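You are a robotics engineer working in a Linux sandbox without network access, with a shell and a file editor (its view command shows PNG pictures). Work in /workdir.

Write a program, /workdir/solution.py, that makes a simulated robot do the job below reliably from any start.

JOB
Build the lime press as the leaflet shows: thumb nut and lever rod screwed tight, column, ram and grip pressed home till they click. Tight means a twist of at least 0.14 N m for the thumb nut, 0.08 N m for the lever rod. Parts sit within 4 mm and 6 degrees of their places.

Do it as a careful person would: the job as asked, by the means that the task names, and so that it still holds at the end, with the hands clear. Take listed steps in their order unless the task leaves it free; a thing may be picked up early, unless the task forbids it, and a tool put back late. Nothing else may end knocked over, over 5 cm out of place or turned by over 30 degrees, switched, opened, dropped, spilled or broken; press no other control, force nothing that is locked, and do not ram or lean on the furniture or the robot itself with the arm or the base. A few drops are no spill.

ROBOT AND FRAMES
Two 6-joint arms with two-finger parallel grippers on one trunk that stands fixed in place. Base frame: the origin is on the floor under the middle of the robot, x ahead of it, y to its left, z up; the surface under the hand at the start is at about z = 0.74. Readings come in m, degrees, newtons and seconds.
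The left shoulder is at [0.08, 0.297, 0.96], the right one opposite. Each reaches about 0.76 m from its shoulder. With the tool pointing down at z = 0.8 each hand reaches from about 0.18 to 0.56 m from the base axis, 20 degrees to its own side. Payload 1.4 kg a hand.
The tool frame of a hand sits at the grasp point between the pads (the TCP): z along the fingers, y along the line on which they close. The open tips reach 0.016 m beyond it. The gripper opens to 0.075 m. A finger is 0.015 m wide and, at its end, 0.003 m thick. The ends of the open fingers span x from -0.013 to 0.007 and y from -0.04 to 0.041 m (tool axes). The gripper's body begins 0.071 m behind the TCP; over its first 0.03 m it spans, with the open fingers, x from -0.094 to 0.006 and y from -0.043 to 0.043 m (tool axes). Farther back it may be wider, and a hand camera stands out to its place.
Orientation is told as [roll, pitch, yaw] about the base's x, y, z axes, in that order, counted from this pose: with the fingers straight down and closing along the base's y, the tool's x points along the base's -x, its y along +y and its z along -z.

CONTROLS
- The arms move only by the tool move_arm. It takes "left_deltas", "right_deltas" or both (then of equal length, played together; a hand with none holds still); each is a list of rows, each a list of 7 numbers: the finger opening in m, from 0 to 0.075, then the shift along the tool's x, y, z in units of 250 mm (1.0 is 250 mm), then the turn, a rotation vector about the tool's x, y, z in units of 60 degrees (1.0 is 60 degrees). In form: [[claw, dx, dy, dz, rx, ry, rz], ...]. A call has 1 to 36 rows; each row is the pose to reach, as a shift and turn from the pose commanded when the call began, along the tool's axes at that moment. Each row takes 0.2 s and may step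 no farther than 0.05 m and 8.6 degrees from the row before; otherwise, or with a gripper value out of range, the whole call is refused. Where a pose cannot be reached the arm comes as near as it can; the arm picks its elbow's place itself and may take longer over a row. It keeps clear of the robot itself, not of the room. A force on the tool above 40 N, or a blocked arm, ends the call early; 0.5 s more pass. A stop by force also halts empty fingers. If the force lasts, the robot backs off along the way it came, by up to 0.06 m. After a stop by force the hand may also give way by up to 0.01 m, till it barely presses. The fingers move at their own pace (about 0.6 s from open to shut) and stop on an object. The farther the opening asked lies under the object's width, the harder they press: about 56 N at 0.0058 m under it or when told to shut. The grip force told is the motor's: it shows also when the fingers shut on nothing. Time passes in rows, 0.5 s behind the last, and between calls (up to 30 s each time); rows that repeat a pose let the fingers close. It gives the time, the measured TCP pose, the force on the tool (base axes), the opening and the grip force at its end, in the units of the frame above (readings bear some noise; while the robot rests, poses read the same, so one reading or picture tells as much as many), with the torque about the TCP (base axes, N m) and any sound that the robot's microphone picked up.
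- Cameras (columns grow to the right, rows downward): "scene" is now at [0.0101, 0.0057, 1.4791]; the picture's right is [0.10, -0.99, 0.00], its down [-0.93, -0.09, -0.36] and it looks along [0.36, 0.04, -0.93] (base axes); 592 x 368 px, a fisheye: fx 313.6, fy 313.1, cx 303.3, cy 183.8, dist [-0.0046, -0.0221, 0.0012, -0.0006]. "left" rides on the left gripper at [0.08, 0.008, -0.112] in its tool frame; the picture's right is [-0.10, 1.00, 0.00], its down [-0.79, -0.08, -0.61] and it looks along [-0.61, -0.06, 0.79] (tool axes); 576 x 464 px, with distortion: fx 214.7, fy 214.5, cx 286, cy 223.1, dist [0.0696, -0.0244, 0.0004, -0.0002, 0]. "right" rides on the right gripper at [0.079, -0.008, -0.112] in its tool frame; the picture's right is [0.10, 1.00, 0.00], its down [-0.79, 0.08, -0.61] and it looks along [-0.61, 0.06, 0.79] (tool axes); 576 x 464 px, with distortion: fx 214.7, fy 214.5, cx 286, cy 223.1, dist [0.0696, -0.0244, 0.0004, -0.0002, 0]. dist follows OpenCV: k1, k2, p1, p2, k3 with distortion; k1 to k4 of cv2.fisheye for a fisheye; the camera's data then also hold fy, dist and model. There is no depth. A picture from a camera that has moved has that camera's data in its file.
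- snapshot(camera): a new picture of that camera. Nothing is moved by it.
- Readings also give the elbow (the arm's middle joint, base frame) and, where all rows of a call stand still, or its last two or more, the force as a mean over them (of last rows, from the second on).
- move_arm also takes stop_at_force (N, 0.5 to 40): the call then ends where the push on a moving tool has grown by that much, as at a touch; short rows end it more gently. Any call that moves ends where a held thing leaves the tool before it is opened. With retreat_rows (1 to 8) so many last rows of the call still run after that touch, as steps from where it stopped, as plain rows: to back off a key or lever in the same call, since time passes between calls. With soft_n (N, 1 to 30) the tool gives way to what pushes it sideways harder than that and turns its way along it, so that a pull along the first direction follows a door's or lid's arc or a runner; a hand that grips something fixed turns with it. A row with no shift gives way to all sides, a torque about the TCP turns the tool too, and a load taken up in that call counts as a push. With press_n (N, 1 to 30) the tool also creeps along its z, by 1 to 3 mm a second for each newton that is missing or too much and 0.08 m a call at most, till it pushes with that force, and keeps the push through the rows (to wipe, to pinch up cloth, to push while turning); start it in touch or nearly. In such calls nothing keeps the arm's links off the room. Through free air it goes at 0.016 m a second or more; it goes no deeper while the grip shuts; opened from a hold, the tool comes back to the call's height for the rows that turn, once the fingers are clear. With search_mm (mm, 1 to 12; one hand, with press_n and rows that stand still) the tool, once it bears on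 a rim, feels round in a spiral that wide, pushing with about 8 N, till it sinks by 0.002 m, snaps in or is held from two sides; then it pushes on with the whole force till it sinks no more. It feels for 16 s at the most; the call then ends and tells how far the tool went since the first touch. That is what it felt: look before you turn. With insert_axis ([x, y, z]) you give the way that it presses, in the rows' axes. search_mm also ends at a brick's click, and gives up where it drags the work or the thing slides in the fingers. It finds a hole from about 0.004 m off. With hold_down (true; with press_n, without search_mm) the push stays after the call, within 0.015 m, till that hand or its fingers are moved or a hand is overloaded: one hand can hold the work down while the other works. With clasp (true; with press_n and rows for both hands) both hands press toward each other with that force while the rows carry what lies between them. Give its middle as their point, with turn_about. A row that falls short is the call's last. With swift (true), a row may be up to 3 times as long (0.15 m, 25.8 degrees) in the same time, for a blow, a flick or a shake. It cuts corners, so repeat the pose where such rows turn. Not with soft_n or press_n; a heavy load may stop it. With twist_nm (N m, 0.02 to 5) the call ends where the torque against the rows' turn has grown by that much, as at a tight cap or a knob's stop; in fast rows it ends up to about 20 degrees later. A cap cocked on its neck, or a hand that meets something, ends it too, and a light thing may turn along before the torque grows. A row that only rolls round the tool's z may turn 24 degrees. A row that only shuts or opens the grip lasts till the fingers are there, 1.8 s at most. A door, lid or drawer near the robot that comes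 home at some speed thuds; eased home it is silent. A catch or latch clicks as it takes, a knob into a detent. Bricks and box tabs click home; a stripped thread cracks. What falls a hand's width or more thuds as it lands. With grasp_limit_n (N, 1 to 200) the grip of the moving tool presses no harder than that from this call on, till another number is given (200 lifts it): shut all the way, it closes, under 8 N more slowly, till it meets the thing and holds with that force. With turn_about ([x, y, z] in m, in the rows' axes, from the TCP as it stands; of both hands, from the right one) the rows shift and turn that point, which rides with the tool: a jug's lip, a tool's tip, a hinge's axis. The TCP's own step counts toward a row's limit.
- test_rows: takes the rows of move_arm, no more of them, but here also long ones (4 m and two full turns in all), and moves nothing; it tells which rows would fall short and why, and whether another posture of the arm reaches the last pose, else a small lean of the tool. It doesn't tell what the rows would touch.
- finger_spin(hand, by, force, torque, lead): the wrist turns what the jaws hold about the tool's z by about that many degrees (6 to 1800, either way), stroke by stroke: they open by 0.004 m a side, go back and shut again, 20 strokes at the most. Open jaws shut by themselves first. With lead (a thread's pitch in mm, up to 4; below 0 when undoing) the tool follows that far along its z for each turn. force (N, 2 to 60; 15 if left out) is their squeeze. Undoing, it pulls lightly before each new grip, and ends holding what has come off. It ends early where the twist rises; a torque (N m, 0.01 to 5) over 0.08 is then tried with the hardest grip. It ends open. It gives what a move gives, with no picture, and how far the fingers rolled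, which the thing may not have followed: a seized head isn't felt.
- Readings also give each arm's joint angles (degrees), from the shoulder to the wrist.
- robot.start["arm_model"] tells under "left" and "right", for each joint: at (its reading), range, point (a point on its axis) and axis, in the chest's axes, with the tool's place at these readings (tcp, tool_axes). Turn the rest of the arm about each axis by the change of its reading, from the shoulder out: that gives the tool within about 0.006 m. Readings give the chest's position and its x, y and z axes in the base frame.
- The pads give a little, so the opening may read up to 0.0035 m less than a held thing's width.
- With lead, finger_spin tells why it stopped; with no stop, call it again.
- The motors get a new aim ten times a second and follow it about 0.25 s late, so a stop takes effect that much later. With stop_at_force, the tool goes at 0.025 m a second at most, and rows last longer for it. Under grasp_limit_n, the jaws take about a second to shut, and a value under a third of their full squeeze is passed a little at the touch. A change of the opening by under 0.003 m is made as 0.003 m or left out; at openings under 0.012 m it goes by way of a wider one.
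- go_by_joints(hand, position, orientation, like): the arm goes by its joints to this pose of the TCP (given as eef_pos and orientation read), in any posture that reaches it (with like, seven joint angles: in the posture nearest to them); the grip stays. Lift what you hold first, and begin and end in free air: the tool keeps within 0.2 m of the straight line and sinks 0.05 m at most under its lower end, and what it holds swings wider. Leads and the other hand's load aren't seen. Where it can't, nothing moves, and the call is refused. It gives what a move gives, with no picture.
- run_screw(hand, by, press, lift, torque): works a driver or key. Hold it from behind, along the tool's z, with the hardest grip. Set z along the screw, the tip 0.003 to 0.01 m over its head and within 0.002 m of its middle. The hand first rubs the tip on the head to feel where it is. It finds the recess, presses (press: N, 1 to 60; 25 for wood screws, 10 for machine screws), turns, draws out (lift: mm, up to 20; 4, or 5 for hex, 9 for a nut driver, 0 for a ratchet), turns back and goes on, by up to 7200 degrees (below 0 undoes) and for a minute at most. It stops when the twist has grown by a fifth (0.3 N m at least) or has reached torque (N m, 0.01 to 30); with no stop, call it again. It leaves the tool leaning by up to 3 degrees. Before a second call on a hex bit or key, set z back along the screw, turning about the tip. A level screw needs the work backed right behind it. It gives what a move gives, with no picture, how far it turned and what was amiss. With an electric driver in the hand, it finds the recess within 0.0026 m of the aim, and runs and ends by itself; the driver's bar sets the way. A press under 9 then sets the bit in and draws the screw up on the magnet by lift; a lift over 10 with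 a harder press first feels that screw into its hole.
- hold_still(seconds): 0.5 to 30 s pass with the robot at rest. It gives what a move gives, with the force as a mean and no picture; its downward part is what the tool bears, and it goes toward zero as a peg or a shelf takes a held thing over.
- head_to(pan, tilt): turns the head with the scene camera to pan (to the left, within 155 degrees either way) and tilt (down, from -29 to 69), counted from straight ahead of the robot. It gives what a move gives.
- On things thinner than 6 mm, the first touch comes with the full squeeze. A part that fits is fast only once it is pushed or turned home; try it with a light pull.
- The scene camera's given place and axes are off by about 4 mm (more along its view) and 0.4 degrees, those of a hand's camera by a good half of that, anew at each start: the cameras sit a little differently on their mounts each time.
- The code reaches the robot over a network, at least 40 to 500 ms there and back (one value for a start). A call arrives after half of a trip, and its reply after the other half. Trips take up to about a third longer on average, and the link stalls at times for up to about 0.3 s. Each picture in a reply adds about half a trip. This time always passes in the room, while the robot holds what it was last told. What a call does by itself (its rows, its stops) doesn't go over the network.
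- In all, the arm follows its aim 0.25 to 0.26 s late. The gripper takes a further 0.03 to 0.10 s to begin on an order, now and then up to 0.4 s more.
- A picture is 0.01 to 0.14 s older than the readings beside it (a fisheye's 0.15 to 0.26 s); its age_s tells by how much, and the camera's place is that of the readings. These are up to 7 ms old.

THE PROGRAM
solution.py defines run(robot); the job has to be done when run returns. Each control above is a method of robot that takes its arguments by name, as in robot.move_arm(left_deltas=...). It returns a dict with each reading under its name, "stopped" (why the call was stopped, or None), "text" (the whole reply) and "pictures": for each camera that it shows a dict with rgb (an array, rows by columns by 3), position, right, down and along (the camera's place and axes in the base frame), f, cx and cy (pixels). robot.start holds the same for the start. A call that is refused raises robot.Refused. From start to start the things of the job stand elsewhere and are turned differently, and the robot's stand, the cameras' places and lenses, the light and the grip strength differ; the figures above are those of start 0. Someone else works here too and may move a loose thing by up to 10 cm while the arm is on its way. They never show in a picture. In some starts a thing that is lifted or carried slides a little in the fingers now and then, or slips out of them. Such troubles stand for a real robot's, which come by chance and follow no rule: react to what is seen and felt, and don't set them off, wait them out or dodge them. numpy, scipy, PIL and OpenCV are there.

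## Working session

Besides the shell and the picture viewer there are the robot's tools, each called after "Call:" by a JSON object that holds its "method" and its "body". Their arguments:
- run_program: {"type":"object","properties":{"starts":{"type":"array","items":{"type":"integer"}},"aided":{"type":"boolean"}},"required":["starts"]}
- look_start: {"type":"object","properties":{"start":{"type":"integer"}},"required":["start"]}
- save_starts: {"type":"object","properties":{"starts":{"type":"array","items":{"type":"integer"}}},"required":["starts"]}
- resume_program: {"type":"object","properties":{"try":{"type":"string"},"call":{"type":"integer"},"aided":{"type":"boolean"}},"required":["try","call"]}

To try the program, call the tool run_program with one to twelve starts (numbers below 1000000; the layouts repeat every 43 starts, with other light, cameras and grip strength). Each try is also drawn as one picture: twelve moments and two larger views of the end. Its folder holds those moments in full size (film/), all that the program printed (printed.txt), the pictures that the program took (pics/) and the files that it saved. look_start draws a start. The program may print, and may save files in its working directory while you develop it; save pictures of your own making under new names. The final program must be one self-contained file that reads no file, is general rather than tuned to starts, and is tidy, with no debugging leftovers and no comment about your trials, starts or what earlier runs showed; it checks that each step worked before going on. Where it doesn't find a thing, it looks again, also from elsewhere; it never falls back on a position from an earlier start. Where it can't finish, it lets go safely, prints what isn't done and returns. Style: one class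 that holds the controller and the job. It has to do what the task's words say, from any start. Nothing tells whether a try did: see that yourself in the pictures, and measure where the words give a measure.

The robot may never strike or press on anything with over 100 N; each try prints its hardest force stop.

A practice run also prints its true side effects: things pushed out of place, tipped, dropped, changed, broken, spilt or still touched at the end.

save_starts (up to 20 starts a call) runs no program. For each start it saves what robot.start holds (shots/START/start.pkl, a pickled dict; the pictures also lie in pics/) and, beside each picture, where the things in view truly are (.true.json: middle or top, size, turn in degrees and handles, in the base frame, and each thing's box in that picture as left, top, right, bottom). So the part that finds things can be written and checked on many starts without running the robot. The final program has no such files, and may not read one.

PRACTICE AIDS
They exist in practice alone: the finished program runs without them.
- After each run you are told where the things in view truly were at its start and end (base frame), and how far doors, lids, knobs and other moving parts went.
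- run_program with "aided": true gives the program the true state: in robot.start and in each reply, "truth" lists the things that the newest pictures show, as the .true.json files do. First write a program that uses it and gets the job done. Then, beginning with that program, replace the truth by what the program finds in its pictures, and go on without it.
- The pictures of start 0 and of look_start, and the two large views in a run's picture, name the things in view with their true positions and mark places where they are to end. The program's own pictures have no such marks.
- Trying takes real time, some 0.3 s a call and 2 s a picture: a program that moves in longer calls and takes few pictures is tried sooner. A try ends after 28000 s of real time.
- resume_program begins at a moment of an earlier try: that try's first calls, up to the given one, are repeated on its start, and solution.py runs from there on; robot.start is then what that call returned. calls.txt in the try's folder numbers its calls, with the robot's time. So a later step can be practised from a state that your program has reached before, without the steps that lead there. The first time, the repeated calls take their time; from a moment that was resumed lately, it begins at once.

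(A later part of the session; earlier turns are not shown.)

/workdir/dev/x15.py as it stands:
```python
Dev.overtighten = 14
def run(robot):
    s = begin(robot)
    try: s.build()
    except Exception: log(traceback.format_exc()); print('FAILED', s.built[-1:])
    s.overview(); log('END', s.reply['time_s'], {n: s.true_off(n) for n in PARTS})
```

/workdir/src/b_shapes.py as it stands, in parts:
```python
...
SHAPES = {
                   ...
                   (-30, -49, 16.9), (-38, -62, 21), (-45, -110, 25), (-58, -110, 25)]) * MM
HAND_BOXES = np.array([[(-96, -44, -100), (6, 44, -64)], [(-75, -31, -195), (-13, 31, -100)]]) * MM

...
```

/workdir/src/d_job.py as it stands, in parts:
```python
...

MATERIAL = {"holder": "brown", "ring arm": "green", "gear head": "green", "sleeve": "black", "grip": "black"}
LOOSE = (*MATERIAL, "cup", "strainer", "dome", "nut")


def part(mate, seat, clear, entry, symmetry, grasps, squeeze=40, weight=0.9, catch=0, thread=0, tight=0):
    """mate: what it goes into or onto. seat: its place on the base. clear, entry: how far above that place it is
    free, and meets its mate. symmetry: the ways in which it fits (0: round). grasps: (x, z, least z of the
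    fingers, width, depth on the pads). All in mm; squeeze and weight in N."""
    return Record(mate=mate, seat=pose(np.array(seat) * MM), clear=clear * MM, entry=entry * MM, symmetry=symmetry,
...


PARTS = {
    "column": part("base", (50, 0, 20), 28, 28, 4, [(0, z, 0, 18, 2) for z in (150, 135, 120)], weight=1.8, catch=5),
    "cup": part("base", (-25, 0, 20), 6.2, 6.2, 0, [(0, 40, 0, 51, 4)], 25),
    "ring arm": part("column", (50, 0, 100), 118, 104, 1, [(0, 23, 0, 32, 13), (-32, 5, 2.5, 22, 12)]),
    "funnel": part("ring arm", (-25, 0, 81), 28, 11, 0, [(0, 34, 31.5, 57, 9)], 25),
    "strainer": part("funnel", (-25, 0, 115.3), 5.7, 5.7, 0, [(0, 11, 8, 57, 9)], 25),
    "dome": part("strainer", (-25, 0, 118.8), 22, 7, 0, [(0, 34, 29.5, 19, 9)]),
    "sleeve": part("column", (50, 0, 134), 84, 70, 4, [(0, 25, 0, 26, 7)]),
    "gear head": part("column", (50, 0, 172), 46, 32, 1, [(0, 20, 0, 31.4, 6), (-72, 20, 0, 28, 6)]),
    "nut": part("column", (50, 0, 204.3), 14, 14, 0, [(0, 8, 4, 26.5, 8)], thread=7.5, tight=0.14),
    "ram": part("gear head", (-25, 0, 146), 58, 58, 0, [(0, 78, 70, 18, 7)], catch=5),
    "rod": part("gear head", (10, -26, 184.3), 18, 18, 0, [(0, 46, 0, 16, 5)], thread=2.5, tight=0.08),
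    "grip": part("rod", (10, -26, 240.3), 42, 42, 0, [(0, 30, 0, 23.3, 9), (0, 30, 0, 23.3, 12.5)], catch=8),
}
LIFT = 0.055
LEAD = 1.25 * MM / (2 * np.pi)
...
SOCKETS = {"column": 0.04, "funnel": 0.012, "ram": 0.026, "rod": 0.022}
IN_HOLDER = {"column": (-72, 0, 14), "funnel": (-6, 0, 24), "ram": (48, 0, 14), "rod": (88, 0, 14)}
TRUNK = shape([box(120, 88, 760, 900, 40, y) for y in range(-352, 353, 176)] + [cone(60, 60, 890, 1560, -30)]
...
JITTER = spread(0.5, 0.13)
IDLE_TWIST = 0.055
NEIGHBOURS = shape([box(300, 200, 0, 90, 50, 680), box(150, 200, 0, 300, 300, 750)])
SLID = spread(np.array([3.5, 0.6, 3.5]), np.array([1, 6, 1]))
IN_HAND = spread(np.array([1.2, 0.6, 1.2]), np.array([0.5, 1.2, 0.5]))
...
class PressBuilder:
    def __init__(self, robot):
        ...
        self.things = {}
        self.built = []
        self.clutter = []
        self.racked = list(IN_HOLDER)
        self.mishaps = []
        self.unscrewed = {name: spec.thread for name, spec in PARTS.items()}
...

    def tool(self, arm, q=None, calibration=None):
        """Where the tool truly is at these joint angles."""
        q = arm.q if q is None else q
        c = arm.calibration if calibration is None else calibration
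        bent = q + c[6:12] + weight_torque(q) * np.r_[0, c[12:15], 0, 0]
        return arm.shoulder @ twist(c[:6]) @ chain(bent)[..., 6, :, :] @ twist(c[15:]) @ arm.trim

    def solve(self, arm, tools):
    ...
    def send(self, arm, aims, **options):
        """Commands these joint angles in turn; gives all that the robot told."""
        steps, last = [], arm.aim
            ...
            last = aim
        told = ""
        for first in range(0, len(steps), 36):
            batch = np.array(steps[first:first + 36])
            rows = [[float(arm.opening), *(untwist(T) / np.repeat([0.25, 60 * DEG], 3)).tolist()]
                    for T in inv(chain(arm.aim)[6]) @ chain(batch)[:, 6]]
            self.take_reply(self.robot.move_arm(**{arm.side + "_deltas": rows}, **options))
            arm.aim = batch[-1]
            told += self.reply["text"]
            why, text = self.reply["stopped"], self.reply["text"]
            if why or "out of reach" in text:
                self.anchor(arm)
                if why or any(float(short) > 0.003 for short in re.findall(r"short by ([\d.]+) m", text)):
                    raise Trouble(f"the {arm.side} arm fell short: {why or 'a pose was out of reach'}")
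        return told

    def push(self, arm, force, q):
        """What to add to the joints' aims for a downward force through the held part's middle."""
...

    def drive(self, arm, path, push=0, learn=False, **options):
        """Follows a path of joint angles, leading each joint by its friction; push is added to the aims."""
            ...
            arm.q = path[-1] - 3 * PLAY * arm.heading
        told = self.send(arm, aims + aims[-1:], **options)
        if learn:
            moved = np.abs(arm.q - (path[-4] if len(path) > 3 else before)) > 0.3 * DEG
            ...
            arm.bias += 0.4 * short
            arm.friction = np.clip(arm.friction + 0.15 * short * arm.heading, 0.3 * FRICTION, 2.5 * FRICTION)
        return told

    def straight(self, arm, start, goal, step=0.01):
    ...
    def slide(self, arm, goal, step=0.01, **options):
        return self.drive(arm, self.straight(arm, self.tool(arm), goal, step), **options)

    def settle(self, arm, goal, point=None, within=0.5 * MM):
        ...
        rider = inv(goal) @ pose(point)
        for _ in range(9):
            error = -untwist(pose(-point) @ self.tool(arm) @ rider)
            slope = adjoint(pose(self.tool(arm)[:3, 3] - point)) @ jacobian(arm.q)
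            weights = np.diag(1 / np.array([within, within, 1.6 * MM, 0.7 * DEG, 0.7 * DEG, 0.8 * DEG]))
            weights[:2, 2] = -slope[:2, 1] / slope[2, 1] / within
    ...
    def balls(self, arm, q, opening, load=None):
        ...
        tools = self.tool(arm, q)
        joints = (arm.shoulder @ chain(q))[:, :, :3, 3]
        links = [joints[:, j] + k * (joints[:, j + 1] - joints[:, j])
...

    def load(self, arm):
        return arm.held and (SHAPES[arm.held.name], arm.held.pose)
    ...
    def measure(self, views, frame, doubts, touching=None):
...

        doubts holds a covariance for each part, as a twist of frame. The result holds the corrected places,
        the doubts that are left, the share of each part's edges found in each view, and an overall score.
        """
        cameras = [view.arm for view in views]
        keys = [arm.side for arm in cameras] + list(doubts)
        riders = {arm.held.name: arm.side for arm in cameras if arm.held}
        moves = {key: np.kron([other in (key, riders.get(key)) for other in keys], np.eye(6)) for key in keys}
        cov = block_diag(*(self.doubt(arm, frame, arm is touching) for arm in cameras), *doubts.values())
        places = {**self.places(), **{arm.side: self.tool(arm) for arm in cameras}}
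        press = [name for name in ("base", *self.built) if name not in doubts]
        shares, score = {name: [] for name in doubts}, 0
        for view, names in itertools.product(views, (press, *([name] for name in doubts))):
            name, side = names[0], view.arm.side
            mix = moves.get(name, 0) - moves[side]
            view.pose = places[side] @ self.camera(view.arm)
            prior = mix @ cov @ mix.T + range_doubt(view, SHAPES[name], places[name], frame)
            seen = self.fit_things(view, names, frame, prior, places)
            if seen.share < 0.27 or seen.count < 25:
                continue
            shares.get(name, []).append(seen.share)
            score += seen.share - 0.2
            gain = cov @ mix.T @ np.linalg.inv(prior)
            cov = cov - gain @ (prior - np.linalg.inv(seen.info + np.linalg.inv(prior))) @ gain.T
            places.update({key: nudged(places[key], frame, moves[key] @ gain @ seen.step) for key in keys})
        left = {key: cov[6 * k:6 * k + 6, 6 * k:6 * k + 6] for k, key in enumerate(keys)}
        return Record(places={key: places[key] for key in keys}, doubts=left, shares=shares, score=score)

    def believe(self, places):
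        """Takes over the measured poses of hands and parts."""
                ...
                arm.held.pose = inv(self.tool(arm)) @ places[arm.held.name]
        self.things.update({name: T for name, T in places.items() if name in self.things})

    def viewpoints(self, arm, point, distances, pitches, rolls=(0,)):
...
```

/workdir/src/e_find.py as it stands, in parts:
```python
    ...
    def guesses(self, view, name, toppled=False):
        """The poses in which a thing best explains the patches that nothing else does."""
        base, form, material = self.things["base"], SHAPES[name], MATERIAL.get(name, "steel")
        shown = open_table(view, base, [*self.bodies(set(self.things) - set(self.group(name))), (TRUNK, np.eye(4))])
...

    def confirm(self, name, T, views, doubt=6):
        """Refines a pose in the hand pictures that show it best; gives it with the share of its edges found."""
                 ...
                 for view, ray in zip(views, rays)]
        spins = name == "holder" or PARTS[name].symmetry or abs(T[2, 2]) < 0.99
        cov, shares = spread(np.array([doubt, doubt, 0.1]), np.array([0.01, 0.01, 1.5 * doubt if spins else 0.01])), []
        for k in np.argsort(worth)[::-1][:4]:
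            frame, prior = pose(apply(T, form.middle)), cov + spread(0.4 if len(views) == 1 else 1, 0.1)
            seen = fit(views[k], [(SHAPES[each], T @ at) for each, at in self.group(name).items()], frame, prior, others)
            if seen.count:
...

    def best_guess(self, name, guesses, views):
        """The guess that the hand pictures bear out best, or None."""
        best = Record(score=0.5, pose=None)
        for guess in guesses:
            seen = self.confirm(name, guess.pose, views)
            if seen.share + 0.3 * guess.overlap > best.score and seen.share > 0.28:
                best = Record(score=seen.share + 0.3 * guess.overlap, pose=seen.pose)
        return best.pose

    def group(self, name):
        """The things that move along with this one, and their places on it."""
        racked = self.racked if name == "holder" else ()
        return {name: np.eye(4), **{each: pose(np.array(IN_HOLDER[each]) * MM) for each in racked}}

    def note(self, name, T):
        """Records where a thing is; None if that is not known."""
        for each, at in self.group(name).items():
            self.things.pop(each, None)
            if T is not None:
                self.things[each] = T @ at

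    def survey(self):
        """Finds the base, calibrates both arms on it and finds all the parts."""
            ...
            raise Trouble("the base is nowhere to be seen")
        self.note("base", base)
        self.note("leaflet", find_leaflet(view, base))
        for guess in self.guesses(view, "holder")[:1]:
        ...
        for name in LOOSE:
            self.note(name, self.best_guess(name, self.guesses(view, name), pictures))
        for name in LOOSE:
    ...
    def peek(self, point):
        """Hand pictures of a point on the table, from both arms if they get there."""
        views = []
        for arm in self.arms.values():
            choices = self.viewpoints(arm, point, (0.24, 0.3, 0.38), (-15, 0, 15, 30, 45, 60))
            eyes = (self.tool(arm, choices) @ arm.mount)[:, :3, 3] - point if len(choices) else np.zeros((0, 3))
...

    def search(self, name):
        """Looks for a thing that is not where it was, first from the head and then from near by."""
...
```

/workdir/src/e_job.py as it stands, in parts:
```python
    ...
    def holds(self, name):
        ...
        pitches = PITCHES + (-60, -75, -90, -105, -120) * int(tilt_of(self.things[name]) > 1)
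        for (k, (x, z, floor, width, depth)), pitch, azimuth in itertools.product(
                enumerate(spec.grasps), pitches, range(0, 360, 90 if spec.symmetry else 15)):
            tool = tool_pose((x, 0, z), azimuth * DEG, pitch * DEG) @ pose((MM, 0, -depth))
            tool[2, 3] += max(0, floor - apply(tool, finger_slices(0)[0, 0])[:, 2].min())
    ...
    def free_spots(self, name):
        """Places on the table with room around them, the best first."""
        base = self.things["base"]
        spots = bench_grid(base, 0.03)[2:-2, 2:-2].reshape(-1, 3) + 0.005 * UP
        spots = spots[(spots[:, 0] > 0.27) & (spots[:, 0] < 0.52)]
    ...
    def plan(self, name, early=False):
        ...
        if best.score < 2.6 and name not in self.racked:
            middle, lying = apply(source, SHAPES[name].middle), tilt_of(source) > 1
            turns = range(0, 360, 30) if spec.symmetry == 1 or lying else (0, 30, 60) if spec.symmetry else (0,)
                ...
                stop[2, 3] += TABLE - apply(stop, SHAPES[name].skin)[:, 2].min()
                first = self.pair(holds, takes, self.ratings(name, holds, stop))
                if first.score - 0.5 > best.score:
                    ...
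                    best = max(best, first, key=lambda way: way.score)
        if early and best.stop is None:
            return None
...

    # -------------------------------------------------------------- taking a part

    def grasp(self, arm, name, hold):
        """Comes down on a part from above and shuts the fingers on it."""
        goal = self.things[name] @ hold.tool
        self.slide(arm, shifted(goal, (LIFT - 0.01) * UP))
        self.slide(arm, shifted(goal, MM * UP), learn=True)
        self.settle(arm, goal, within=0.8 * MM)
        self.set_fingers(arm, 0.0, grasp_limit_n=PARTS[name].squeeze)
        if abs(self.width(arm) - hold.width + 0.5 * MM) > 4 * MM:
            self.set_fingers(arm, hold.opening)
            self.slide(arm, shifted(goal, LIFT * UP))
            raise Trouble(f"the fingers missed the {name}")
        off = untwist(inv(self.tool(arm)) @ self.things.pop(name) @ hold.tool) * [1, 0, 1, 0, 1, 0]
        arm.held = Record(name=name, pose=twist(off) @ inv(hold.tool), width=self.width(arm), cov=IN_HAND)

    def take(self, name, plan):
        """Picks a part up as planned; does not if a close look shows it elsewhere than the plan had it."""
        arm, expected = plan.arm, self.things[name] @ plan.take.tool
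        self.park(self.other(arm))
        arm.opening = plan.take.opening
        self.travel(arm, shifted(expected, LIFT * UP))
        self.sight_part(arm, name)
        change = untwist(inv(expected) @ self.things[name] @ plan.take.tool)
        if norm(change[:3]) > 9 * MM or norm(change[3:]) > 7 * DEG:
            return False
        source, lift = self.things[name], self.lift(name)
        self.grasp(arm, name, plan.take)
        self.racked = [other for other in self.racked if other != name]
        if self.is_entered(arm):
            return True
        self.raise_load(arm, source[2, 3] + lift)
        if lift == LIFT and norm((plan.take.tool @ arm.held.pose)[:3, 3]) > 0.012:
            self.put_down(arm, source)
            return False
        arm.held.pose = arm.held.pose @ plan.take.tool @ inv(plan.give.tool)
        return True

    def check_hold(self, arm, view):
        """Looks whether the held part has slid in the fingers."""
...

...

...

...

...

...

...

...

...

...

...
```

View /workdir/tmp/a.png

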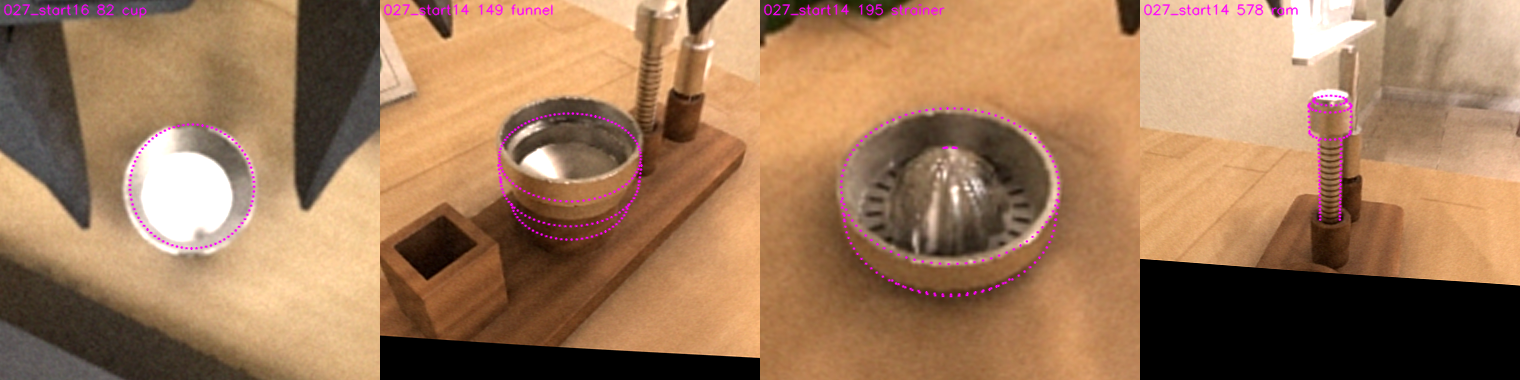

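```bash
cd /workdir && python3 - <<'E'
import re
def sub(f,a,b,n=1):
    s=open(f).read(); assert s.count(a)>=1,(f,a[:60]); assert n!=1 or s.count(a)==1,(f,a[:60],s.count(a)); open(f,'w').write(s.replace(a,b))
def cut(f,a,b,new):
    s=open(f).read(); i=s.index(a); j=s.index(b,i) if b else len(s); open(f,'w').write(s[:i]+new+s[j:])
D='src/d_job.py'
sub(D,'''MATERIAL = {"holder": "brown", "ring arm": "green", "gear head": "green", "sleeve": "black", "grip": "black"}
LOOSE = (*MATERIAL, "cup", "strainer", "dome", "nut")
''','''MATERIAL = {"base": "green", "holder": "brown", "ring arm": "green", "gear head": "green", "sleeve": "black",
            "grip": "black"}
LOOSE = ("holder", "ring arm", "gear head", "sleeve", "grip", "cup", "strainer", "dome", "nut")
''')
sub(D,"grasps: (x, z, least z of the\n    fingers,","grasps: (x, y, z, least z of\n    the fingers,")
cut(D,'PARTS = {','LIFT =','''PARTS = {
    "column": part("base", (50, 0, 20), 28, 28, 4, [(0, 0, z, 0, 18, 2) for z in (150, 135, 120)], 40, 1.8, catch=5),
    "cup": part("base", (-25, 0, 20), 6.2, 6.2, 0, [(0, 0, 40, 0, 51, 4)], 25),
    "ring arm": part("column", (50, 0, 100), 118, 104, 1, [(0, 0, 23, 0, 32, 13), (-32, 0, 5, 2.5, 22, 12)]),
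    "funnel": part("ring arm", (-25, 0, 81), 28, 11, 0, [(0, 0, 34, 31.5, 57, 9)], 25),
    "strainer": part("funnel", (-25, 0, 115.3), 5.7, 5.7, 0, [(0, 0, 11, 8, 57, 9)], 25),
    "dome": part("strainer", (-25, 0, 118.8), 22, 7, 0, [(0, 0, 34, 29.5, 19, 9)]),
    "sleeve": part("column", (50, 0, 134), 84, 70, 4, [(0, 0, 25, 0, 26, 7)]),
    "gear head": part("column", (50, 0, 172), 46, 32, 1, [(0, 0, 20, 0, 31.4, 6), (-40, -12.2, 21, 12, 49.7, 7)]),
    "nut": part("column", (50, 0, 204.3), 14, 14, 0, [(0, 0, 8, 4, 26.5, 8)], thread=7.5, tight=0.14),
    "ram": part("gear head", (-25, 0, 146), 58, 58, 0, [(0, 0, 78, 70, 18, 7)], catch=5),
    "rod": part("gear head", (10, -26, 184.3), 18, 18, 0, [(0, 0, 46, 0, 16, 5)], thread=2.5, tight=0.08),
    "grip": part("rod", (10, -26, 240.3), 42, 42, 0, [(0, 0, 30, 0, 23.3, depth) for depth in (9, 12.5)], catch=8),
}
''')
sub(D,'''IN_HOLDER = {"column": (-72, 0, 14), "funnel": (-6, 0, 24), "ram": (48, 0, 14), "rod": (88, 0, 14)}''',
'''IN_HOLDER = {"column": pose((-0.072, 0, 0.014)), "funnel": pose((-0.006, 0, 0.024)), "ram": pose((0.048, 0, 0.014)),
             "rod": pose((0.088, 0, 0.014))}''')
sub(D,"IDLE_TWIST = 0.055\n","IDLE_TWIST = 0.055\nTOUCH = 4.0\n")
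sub(D,'''        self.built = []
        self.clutter = []
        self.racked = list(IN_HOLDER)
''','''        self.lost = set()
        self.bench = None
        self.clutter = []
        self.racked = dict(IN_HOLDER)
        self.built = {}
''')
sub(D,'''        q = arm.q if q is None else q
        c = arm.calibration if calibration is None else calibration
        bent = q + c[6:12] + weight_torque(q) * np.r_[0, c[12:15], 0, 0]
        return arm.shoulder @ twist(c[:6]) @ chain(bent)[..., 6, :, :] @ twist(c[15:]) @ arm.trim
''','''        c = arm.calibration if calibration is None else calibration
        return self.links(arm, arm.q if q is None else q, c)[..., 6, :, :] @ twist(c[15:]) @ arm.trim
''')
sub(D,'''    def tool(self, arm, q=None''','''    def links(self, arm, q, calibration):
        bent = q + calibration[6:12] + weight_torque(q) * np.r_[0, calibration[12:15], 0, 0]
        return arm.shoulder @ twist(calibration[:6]) @ chain(bent)

    def tool(self, arm, q=None''')
cut(D,'''        told = ""
''','    def push(','''        for first in range(0, len(steps), 36):
            batch = np.array(steps[first:first + 36])
            rows = [[float(arm.opening), *(untwist(T) / np.repeat([0.25, 60 * DEG], 3)).tolist()]
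                    for T in inv(chain(arm.aim)[6]) @ chain(batch)[:, 6]]
            self.take_reply(self.robot.move_arm(**{arm.side + "_deltas": rows}, **options))
            arm.aim = batch[-1]
            text = self.reply["text"]
            why = self.reply["stopped"] or f"leant" in text and "it touched something"
            if why or "out of reach" in text:
                self.anchor(arm)
                if why or any(float(short) > 0.003 for short in re.findall(r"short by ([\\d.]+) m", text)):
                    raise Trouble(f"the {arm.side} arm fell short: {why or 'a pose was out of reach'}")

'''.replace('f"leant"','"leant"'))
sub(D,'"""Commands these joint angles in turn; gives all that the robot told."""','"""Commands these joint angles in turn."""')
sub(D,"        told = self.send(arm, aims + aims[-1:], **options)\n        if learn:","        self.send(arm, aims + aims[-1:], **options)\n        if learn and self.strain(arm) < TOUCH:")
sub(D,"0.3 * FRICTION, 2.5 * FRICTION)\n        return told\n","0.3 * FRICTION, 2.5 * FRICTION)\n")
sub(D,"        return self.drive(arm, self.straight(","        self.drive(arm, self.straight(")
sub(D,'''    def drive(self''','''    def strain(self, arm):
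        """The force with which the tool bears on something, from how far the joints trail their aims."""
        lag, slack, root = arm.aim - self.holding(arm, arm.q), arm.friction + PLAY, np.sqrt(STIFFNESS)
        return norm(np.linalg.pinv((jacobian(arm.q)[:3] / root).T) @ ((lag - np.clip(lag, -slack, slack)) * root))

    def drive(self''')
sub(D,'''        for _ in range(9):
            error = -untwist''','''        for _ in range(9):
            if self.strain(arm) > TOUCH:
                return
            error = -untwist''')
cut(D,'''        joints = (arm.shoulder @ chain(q))''','    def load(','''        links = np.einsum("nkij,kj->nki", self.links(arm, q, arm.calibration)[:, LINK_BALLS[:, 0].astype(int), :3],
                          np.c_[LINK_BALLS[:, 1:4] * MM, np.ones(len(LINK_BALLS))])
        centres = hand[:, :3] @ tools[:, :3, :3].transpose(0, 2, 1) + tools[:, None, :3, 3]
        return np.concatenate([centres, links], 1), np.r_[hand[:, 3], LINK_BALLS[:, 4] * MM]

''')
sub('src/b_shapes.py','''HAND_BOXES =''','''# The arm as balls: (joint, place in its frame, radius).
LINK_BALLS = np.array([(1, 0, 0, 200, 45), (2, 0, 0, 0, 52), (2, -45, 0, 50, 48), (2, -55, 0, 100, 45),
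                       (2, -60, 0, 150, 45), (2, -60, 0, 200, 45), (3, 0, 0, 0, 52), (3, 0, 0, 37, 52),
                       (4, 0, 0, 0, 48)])
HAND_BOXES =''')
cut(D,'''        doubts holds a covariance''','    def believe(','''        doubts holds a covariance for each part, as a twist of frame. The result holds the corrected places,
        the doubts that are left, the fits of each part in all views, and which parts were recognised.
        """
        cameras = [view.arm for view in views]
        keys = [arm.side for arm in cameras] + list(doubts)
        riders = {**dict.fromkeys(self.racked, "holder"), **{arm.held.name: arm.side for arm in cameras if arm.held}}
        moves = {key: np.kron([other in (key, riders.get(key)) for other in keys], np.eye(6)) for key in keys}
        cov = block_diag(*(self.doubt(arm, frame, arm is touching) for arm in cameras), *doubts.values())
        places = {**self.places(), **{arm.side: self.tool(arm) for arm in cameras}}
        fits, found = {name: [] for name in ("base", *doubts)}, set()
        for view, name in itertools.product(views, fits):
            mix = moves.get(name, 0) - moves[view.arm.side]
            view.pose = places[view.arm.side] @ self.camera(view.arm)
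            prior = mix @ cov @ mix.T + range_doubt(view, SHAPES[name], places[name], frame)
            names = [each for each in self.group(name) if each == name or each not in doubts]
            seen = self.fit_things(view, names, frame, prior, places)
            fits[name].append(seen)
            if seen.share > 0.27 and seen.count >= 25:
                found.add(name)
                gain = cov @ mix.T @ np.linalg.inv(prior)
                cov = cov - gain @ (prior - np.linalg.inv(seen.info + np.linalg.inv(prior))) @ gain.T
                places.update({key: nudged(places[key], frame, moves[key] @ gain @ seen.step) for key in keys})
        left = {key: cov[6 * k:6 * k + 6, 6 * k:6 * k + 6] for k, key in enumerate(keys)}
        return Record(places={key: places[key] for key in keys}, doubts=left, fits=fits, found=found)

''')
sub(D,"        self.things.update({name: T for name, T in places.items() if name in self.things})\n",
"        for name, T in places.items():\n            if name in self.things:\n                self.note(name, T)\n")

F='src/e_find.py'
sub(F,'''        base, form, material = self.things["base"], SHAPES[name]''','''        base, form, material = self.bench, SHAPES[name]''')
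sub(F,'''spins = name == "holder" or PARTS[name].symmetry or abs(T[2, 2]) < 0.99
        cov, shares = spread(np.array([doubt, doubt, 0.1]), np.array([0.01, 0.01, 1.5 * doubt if spins else 0.01])), []
''','''cov, shares = self.resting_doubt(name, T, 6), []
''')
sub(F,"def confirm(self, name, T, views, doubt=6):","def confirm(self, name, T, views):")
sub(F,"cov + spread(0.4 if len(views) == 1 else 1, 0.1)\n            seen = fit(views[k], [(SHAPES[each], T @ at) for each, at in self.group(name).items()], frame, prior, others)",
"cov + spread(1.3, 0.1)\n            bodies = [(SHAPES[each], T @ at) for each, at in self.group(name).items()]\n            seen = fit(views[k], bodies, frame, prior, others)")
sub(F,'''    def confirm(''','''    def resting_doubt(self, name, T, mm):
        """Covariance for a thing that can only shift and turn on what it rests on."""
        spins = name not in PARTS or PARTS[name].symmetry or abs(T[2, 2]) < 0.99
        return spread(np.array([mm, mm, 0.1]), np.array([0.01, 0.01, 1.5 * mm if spins else 0.01]))

    def confirm(''')
cut(F,'    def best_guess(','    def survey(','''    def best_guess(self, name, guesses, views):
        """The guess that the hand pictures bear out best, with a score; its pose is None if none is good."""
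        best = Record(score=0.5, pose=None)
        for guess in guesses if views else ():
            seen = self.confirm(name, guess.pose, views)
            if seen.share + 0.3 * guess.overlap > best.score and seen.share > 0.28:
                best = Record(score=seen.share + 0.3 * guess.overlap, pose=seen.pose)
        return best

    def group(self, name):
        """The things that move along with this one, and their places on it."""
        return {name: np.eye(4), **{"holder": self.racked, "base": self.built}.get(name, {})}

    def note(self, name, T):
        """Records where a thing is, if that is known."""
        if T is not None:
            self.things.update({each: T @ at for each, at in self.group(name).items()})

''')
sub(F,'''        self.note("base", base)
''','''        self.bench = self.things["base"] = base
''')
sub(F,"self.note(name, self.best_guess(name, self.guesses(view, name), pictures))","self.note(name, self.best_guess(name, self.guesses(view, name), pictures).pose)")
sub(F,'''            if name not in self.things:
                self.search(name)
''','''            if name not in self.things:
                self.persist(self.search, name)
''')
sub(F,'''        """Hand pictures of a point on the table, from both arms if they get there."""
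        views = []
        for arm in self.arms.values():
''','''        """Pictures of a point from each free hand that gets there."""
        views = []
        for arm in (arm for arm in self.arms.values() if not arm.held):
''')
cut(F,'    def search(',None,'''    def haunts(self, name):
        """Where a lost thing may be that the bare table does not show: at its last place, in the holder, on the press."""
        places = [self.things[name]] if name in self.things else []
        if name in IN_HOLDER:
            places.append(self.things["holder"] @ IN_HOLDER[name])
        if name in PARTS and len(self.built) == list(PARTS).index(name):
            places.append(self.seat(name) @ pose((PARTS[name].catch + max(0, self.unscrewed[name])) * UP))
        return [Record(overlap=0.5, pose=T) for T in places]

    def search(self, name):
        """Looks for a thing that is not where it was, from the head and then from near by at each likely spot."""
        for arm in self.arms.values():
            self.park(arm)
        best = Record(score=0, pose=None)
        for pan in (0, 12, -12):
            guesses, spots = self.guesses(self.overview(pan), name, name in PARTS), []
            guesses = sorted(guesses + self.haunts(name), key=lambda guess: -guess.overlap)
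            for spot in [apply(guess.pose, SHAPES[name].middle) for guess in guesses] + [apply(self.bench, (0.1, 0, 0))]:
                if best.score > 0.62 or len(spots) > 4 or any(norm(spot - other) < 0.08 for other in spots):
                    continue
                spots.append(spot)
                views = self.peek(spot)
                near = guesses + [guess for view in views for guess in self.guesses(view, name, name in PARTS)]
                near = [guess for guess in near if norm(apply(guess.pose, SHAPES[name].middle) - spot) < 0.14]
                best = max(best, self.best_guess(name, near, views), key=lambda guess: guess.score)
            if best.pose is not None:
                break
        else:
            raise Trouble(f"the {name} is nowhere to be seen")
        self.note(name, best.pose)
        self.lost.discard(name)
        if name in IN_HOLDER and norm((self.things["holder"] @ IN_HOLDER[name] - best.pose)[:3, 3]) < 0.012:
            self.racked[name] = IN_HOLDER[name]

    def sight_part(self, arm, name):
        """Measures a resting part, and the hand against it, from close by."""
        view, loose = self.look(arm), "holder" if name in self.racked else name
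        T, tries = self.things[loose], []
        frame = pose(apply(T, SHAPES[loose].middle))
        doubts = {loose: self.resting_doubt(loose, T, 4) + spread(np.array([0, 0, 1.5]), 0.3)}
        doubts.setdefault(name, carried(spread(np.array([1, 1, 0.3]), 0.3), inv(frame) @ self.things[name]))
        for turn in (0, 30, -30) if name == "sleeve" else (0, 180) if tilt_of(T) > 1 else (0,):
            self.note(loose, nudged(T, frame, np.r_[np.zeros(5), turn * DEG]))
            tries.append(self.measure([view], frame, doubts))
        self.note(loose, T)
        seen = max(tries, key=lambda seen: seen.fits[loose][0].share)
        if loose not in seen.found:
            self.lost.add(loose)
            raise Trouble(f"the {loose} is not where it was")
        self.believe(seen.places)
''')

J='src/e_job.py'
sub(J,"for (k, (x, z, floor, width, depth)), pitch","for (k, (x, y, z, floor, width, depth)), pitch")
sub(J,"tool_pose((x, 0, z), azimuth","tool_pose((x, y, z), azimuth")
sub(J,'''        base = self.things["base"]
        spots = bench_grid(base, 0.03)''','''        base = self.things["base"]
        spots = bench_grid(self.bench, 0.03)''')
cut(J,'''            middle, lying = apply(source''','''                first = self.pair(''','''            rests = [source] + [np.eye(4)] * (tilt_of(source) > 0.3 and name not in (*IN_HOLDER, "grip"))
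            turns = range(0, 360, 30) if spec.symmetry == 1 or tilt_of(source) > 0.3 else (0, 30, 60)
            for spot, rest, turn in itertools.product(self.free_spots(name), rests, turns):
                stop = upright(*spot[:2], 0, turn * DEG) @ shifted(rest, -apply(rest, SHAPES[name].middle) * (1, 1, 0))
                stop[2, 3] += TABLE - apply(stop, SHAPES[name].skin)[:, 2].min()
''')
cut(J,'    def grasp(','    # -------------------------------------------------------------- fitting a part','''    def grasp(self, arm, name, hold):
        """Comes down on a part from above and shuts the fingers on it."""
        goal = self.things[name] @ hold.tool
        self.slide(arm, shifted(goal, (LIFT - 0.01) * UP))
        self.slide(arm, shifted(goal, MM * UP), learn=True)
        self.settle(arm, goal, within=0.8 * MM)
        if self.strain(arm) > TOUCH and norm((self.tool(arm) - goal)[:3, 3]) > 3.5 * MM:
            raise Trouble(f"the fingers do not get round the {name}")
        self.set_fingers(arm, 0.0, grasp_limit_n=PARTS[name].squeeze)
        if abs(self.width(arm) - hold.width + MM) > 4.5 * MM:
            raise Trouble(f"the fingers missed the {name}")
        source = self.things.pop(name)
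        taken = twist(untwist(inv(self.tool(arm)) @ goal) * [1, 0, 1, 0, 1, 0]) @ inv(hold.tool)
        arm.held = Record(name=name, pose=taken, taken=taken, cov=IN_HAND, width=self.width(arm), source=source,
                          posture=arm.q, lift=self.lift(name), racked=self.racked.pop(name, None), troubles=0)
        deep = PARTS[name].entry - 4 * MM
        arm.held.entered = self.is_over_seat(arm) and self.height(arm) < deep > 8 * MM

    def take(self, name, plan):
        """Picks a part up as planned; does not if a close look shows it elsewhere, or if it slides in the fingers."""
        arm, expected = plan.arm, self.things[name] @ plan.take.tool
        self.park(self.other(arm))
        arm.opening = plan.take.opening
        self.travel(arm, shifted(expected, LIFT * UP))
        self.sight_part(arm, name)
        change = untwist(inv(expected) @ self.things[name] @ plan.take.tool)
        if norm(change[:3]) > 12 * MM or norm(change[3:]) > 7 * DEG:
            return False
        self.grasp(arm, name, plan.take)
        held = arm.held
        if held.entered:
            return True
        self.raise_load(arm, held.source[2, 3] + held.lift)
        if held.racked is None and norm((held.pose - held.taken)[:3, 3]) > 0.012:
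            self.put_back(arm)
            return False
        held.pose, held.taken = (T @ plan.take.tool @ inv(plan.give.tool) for T in (held.pose, held.taken))
        return True

    def raise_load(self, arm, level):
        """Lifts the held part straight up till a look shows it at this level."""
        for _ in range(3):
            rise = level - (self.tool(arm) @ arm.held.pose)[2, 3]
            if rise < 0.01:
                break
            self.slide(arm, shifted(self.tool(arm), rise * UP), learn=True)
            seen = self.check_hold(arm, [self.look(arm)], {})
            if seen.slid:
                arm.held.pose, arm.held.cov = seen.pose, 0.3 * SLID
        arm.held.width = self.width(arm)

    def check_hold(self, arm, views, doubts, touching=False):
        """Measures the held part as it was and as if it had slid in the fingers; gives the likeliest result."""
        held, tool = arm.held, self.tool(arm)
        name, before, trust = held.name, held.pose, 0.1 / len(views)
        sinking = tool[:3, :3].T @ -UP * (1, 0, 1)
        guesses = [(before, held.cov + 0.15 * IN_HAND, trust), (held.taken, IN_HAND, 0.6 * trust)]
        guesses += [(shifted(before, depth * sinking), SLID, 0) for depth in np.arange(0, 0.05, 0.008)
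                    if is_pinched(SHAPES[name], shifted(before, (depth - 4 * MM) * sinking), self.width(arm))]
        results = []
        for held.pose, cov, bonus in guesses:
            seen = self.measure(views, tool, {name: cov, **doubts}, arm if touching else None)
            seen.pose, seen.slid = inv(seen.places[arm.side]) @ seen.places[name], not bonus
            results.append(seen)
            seen.worth = np.mean([(this.share + this.across) / 2 * min(1, 1.3 * this.count / max(first.count, 1))
                                  for this, first in zip(seen.fits[name], results[0].fits[name])])
            possible = bonus or seen.worth > 0.35 and is_pinched(SHAPES[name], seen.pose, self.width(arm))
            seen.rank = seen.worth + bonus if possible else 0
        held.pose = before
        return max(results, key=lambda seen: seen.rank)

    def release(self, arm, place, lift=LIFT):
        """Lets go of the held part, which is at this place, and rises."""
        held, tool = arm.held, self.tool(arm)
        self.things[held.name], arm.held = place, None
        self.set_fingers(arm, min(OPEN, held.width + 0.018))
        self.slide(arm, shifted(tool, lift * UP))

    def put_down(self, arm, goal, place, lift=LIFT):
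        """Lowers the tool toward a pose till the held part stands at its place, and lets go."""
        self.travel(arm, shifted(goal, lift * UP))
        self.slide(arm, shifted(goal, (lift - 0.02) * UP), learn=True)
        self.settle(arm, shifted(goal, (lift - 0.02) * UP), within=MM)
        for height in np.arange(lift - 0.025, -0.008, -0.005):
            self.slide(arm, shifted(goal, height * UP), 0.003)
            if self.strain(arm) > 0.75 * TOUCH:
                break
        self.release(arm, place)

    def put_back(self, arm):
        """Sets the held part down where it was taken."""
        held, arm.trim = arm.held, np.eye(4)
        self.put_down(arm, self.tool(arm, held.posture), held.source, held.lift)
        if held.racked is not None:
            self.racked[held.name] = held.racked

    def fetch(self, name, early=False):
        """Takes a part in a hold that also reaches its seat, setting it down and taking it anew if need be."""
        for _ in range(6):
            loose = "holder" if name in self.racked else name
            if loose in self.lost:
                self.search(loose)
            plan = self.plan(name, early)
            if plan is None:
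                return None
            if not np.isfinite(plan.score):
                self.lost.add(loose)
                raise Trouble(f"neither hand can bring the {name} to its place")
            if self.take(name, plan):
                if plan.stop is None:
                    return plan.arm
                self.put_down(plan.arm, plan.stop @ inv(plan.arm.held.pose), plan.stop)
        raise Trouble(f"the {name} cannot be brought into a good hold")

''')
cut(J,'''        if early and best.stop is None:''','    # -------------------------------------------------------------- taking','''        return None if early and best.stop is None else best

''')
cut(J,'    def sight_load(','    def height(','''    def sight_load(self, arm, touching=False):
        """Measures the held part and its mate; tells whether the pictures bear the result out."""
        held, mate, doubts = arm.held, PARTS[arm.held.name].mate, {}
        if mate not in ("base", "column"):
            play = spread(np.array([0.4, 0.4, 0.2]), np.array([0.3, 0.3, 0.5 if PARTS[mate].symmetry else 0.01]))
            doubts[mate] = carried(play, inv(self.tool(arm)) @ self.things[mate])
        seen = self.check_hold(arm, self.pictures(arm), doubts, touching)
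        if "base" not in seen.found and sum(each.count for each in seen.fits["base"]) > 200:
            self.lost.add("base")
            raise Trouble("the base is not where it was")
        self.believe(seen.places)
        held.cov = seen.doubts[held.name]
        return seen.worth > 0.33

''')
cut(J,'    def is_entered(','    def over_seat(','')
sub(J,"        return self.send(arm, [*np.linspace(arm.aim, goal","        self.send(arm, [*np.linspace(arm.aim, goal")
cut(J,'''        self.travel(arm, self.over_seat(arm, spec.clear + 0.025))''','''        if spec.clear > spec.entry:''','''        self.travel(arm, self.over_seat(arm, spec.clear + 0.025))
        for _ in range(3):
            self.watch(self.other(arm), apply(self.seat(arm.held.name), (spec.clear + 0.015) * UP))
            if self.sight_load(arm):
                break
        else:
            raise Trouble(f"the {arm.held.name} does not show in the hand as it should")
        self.slide(arm, self.over_seat(arm, spec.clear + 0.009), 0.005, learn=True)
        self.sight_load(arm)
''')
cut(J,'''        idle, felt = [IDLE_TWIST]''','''        raise Trouble(f"the {name} does not get tight")''','''        idle, felt = [IDLE_TWIST] * 3, [0] * 25
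        self.unscrewed[name] = max(self.unscrewed[name], 0)
        while self.unscrewed[name] > -6 * np.pi * LEAD:
            rising, strokes_end = felt[-1] > 0.07, self.unscrewed[name] / LEAD - (high - low)
            if self.turn_of(arm) < low + 3 * DEG:
                self.regrip(arm, high, 200 if rising or strokes_end < 70 * DEG else 25)
            step = 3 * DEG if rising else 8 * DEG if strokes_end < 50 * DEG else np.pi
            felt.append(self.wind(arm, max(low, self.turn_of(arm) - step)) - np.median(idle))
            if not rising and felt[-1] < 0.07:
                idle.append(felt[-1] + np.median(idle))
            if min(felt[-2:]) > 2.5 * spec.tight or np.percentile(felt[-25:], 10) > spec.tight:
                return
''')
cut(J,'    def is_seated(',None,'''    def check_seat(self, arm, name):
        """Measures a part that was let go on the press; it has to sit in its place."""
        spec, form, seat = PARTS[name], SHAPES[name], self.seat(name)
        doubt = spread(np.array([1.5, 1.5, 2.5]), np.array([3.5, 3.5, 1 if spec.symmetry else 0.01]))
        for _ in range(3):
            views, tries = self.pictures(arm), []
            for self.things[name] in (seat, self.things[name]):
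                tries.append(self.measure(views, seat, {name: doubt}))
            seen = max(tries, key=lambda seen: sum(each.share for each in seen.fits[name]))
            off = apply(seen.places[name], form.skin) - apply(seat, form.skin)
            if name in seen.found and off[:, 2].max() < 3.5 * MM and norm(off.mean(0)) < 6 * MM:
                self.believe(seen.places)
                return
            self.watch(self.other(arm), apply(seat, form.middle))
        self.things[name] = shifted(seat, off.mean(0).clip((-1, -1, 0), 1))
        if name not in seen.found:
            self.lost.add(name)
        raise Trouble(f"the {name} does not sit in its place")

    def install(self, name):
        """Brings a part into its seat, makes it fast if it clicks or screws, and lets go."""
        spec = PARTS[name]
        if "base" in self.lost:
            self.search("base")
        arm = next((arm for arm in self.arms.values() if arm.held), None) or self.fetch(name)
        if not arm.held.entered:
            self.snapped = False
            self.bring(arm)
            self.enter(arm)
            arm.held.entered = True
        self.lower(arm)
        if spec.catch:
            self.click(arm)
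        if spec.thread:
            self.screw(arm)
        self.release(arm, self.tool(arm) @ arm.held.pose, 0.05)
        try:
            self.check_seat(arm, name)
        except Trouble:
            if not (spec.catch or spec.thread):
                raise
            self.things[name] = self.seat(name)
        self.built[name] = inv(self.things["base"]) @ self.things[name]

    def recover(self, arm):
        """Brings an arm into a safe state after trouble, from which the step can be tried again."""
        self.mishaps.append((arm.side, self.tool(arm)))
        held = arm.held
        if held:
            held.troubles += 1
            self.set_fingers(arm, 0.0, grasp_limit_n=PARTS[held.name].squeeze)
        if held and self.width(arm) < min(held.width / 2, 7 * MM):
            self.things[held.name], arm.held = held.source, None
            self.lost.add(held.name)
            self.set_fingers(arm, min(OPEN, held.width + 0.018))
        elif not held and not arm.opening:
            self.set_fingers(arm, min(OPEN, self.width(arm) + 0.02))
        if arm.held and held.entered:
            self.sight_load(arm, touching=True)
            if held.troubles > 1 and (self.snapped or PARTS[held.name].thread or self.height(arm) < 0.008):
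                self.release(arm, self.seat(held.name) @ pose(max(0, self.height(arm)) * UP))
            elif held.troubles > 1:
                self.slide(arm, self.over_seat(arm, PARTS[held.name].clear + 0.02), 0.006)
                held.entered = False
            return
        if self.clearance(arm, arm.q[None], load=self.load(arm))[0] < 0.012 or self.strain(arm) > TOUCH:
            self.slide(arm, shifted(self.tool(arm), 0.045 * UP))
        if arm.held and held.troubles > 1 and held.racked is None:
            self.put_back(arm)

    def persist(self, step, *arguments):
        """Tries a step several times, putting things in order after each failure."""
        for tries_left in range(7, -1, -1):
            try:
                return step(*arguments)
            except (Trouble, self.robot.Refused) as trouble:
                print("Trouble:", trouble)
                for arm in self.arms.values():
                    with contextlib.suppress(Trouble, self.robot.Refused):
                        self.recover(arm)
                if not tries_left:
                    raise

    def leave(self, arm):
        """Lets go of what the hand still holds, where it cannot fall, and clears the way."""
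        if arm.held and arm.held.entered:
            self.release(arm, self.tool(arm) @ arm.held.pose)
        elif arm.held:
            self.put_back(arm)
        self.park(arm)

    def build(self):
        """Does the whole job, or tells what is left of it."""
        try:
            self.survey()
            for name in PARTS:
                if name not in self.racked:
                    self.persist(self.fetch, name, True)
            for name in PARTS:
                self.persist(self.install, name)
        except (Trouble, self.robot.Refused) as trouble:
            print(f"Giving up, because {trouble}. Not fitted:", ", ".join(n for n in PARTS if n not in self.built))
        for arm in self.arms.values():
            with contextlib.suppress(Trouble, self.robot.Refused):
                self.persist(self.leave, arm)
''')
open('src/z_run.py','w').write('''

def run(robot):
    PressBuilder(robot).build()
''')
E
cat dev/core.py | head -20; awk 'length>120{print FILENAME": "FNR}' src/*.py
```

```text
"""loads the src files into one namespace"""
import glob,pickle,sys,time
_src=''.join(open(_f).read() for _f in sorted(glob.glob('/workdir/src/[a-z]_*.py'))); open('/workdir/tmp/all.py','w').write(_src); exec(compile(_src,'/workdir/tmp/all.py','exec'))
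np.set_printoptions(precision=3,suppress=True,linewidth=200)
def tile(ims,n):
    h=max(i.shape[0] for i in ims); w=max(i.shape[1] for i in ims)
    ims=[np.pad(i,((0,h-i.shape[0]),(0,w-i.shape[1]),(0,0))) for i in ims]
    while len(ims)%n: ims.append(ims[0]*0)
    return np.vstack([np.hstack(ims[i:i+n]) for i in range(0,len(ims),n)])
def label(im,t,y=14):
    cv2.putText(im,str(t),(3,y),cv2.FONT_HERSHEY_SIMPLEX,0.45,(255,0,255),1,cv2.LINE_AA); return im
def zoom(view,P,half,n=300,gain=1.2,edges=(),mask=False):
    """virtual upright view aimed at P with edge points drawn"""
    c=view.pose[:3,3]; z=np.array(P)-c; D=norm(z); z=z/D
    x=np.cross(z,UP) if abs(z[2])<0.97 else view.pose[:3,0]*(1 if view.fisheye else -1); x=x-z*(x@z); x/=norm(x); y=np.cross(z,x)
    a,b=np.meshgrid(*[((np.arange(n)+.5)/n*2-1)*half]*2)
    m=project(view,apply(inv(view.pose),P+a[...,None]*x+b[...,None]*y)).astype(np.float32)
    im=np.clip(cv2.remap(np.ascontiguousarray(view.rgb[...,::-1]),m,None,cv2.INTER_CUBIC)*gain,0,255).astype(np.uint8)
    if mask:
        f=cv2.remap(view.free,m,None,cv2.INTER_NEAREST); im[cv2.Canny(f*255,50,100)>0]=(255,255,0)
src/e_find.py: 125
src/e_find.py: 141
```

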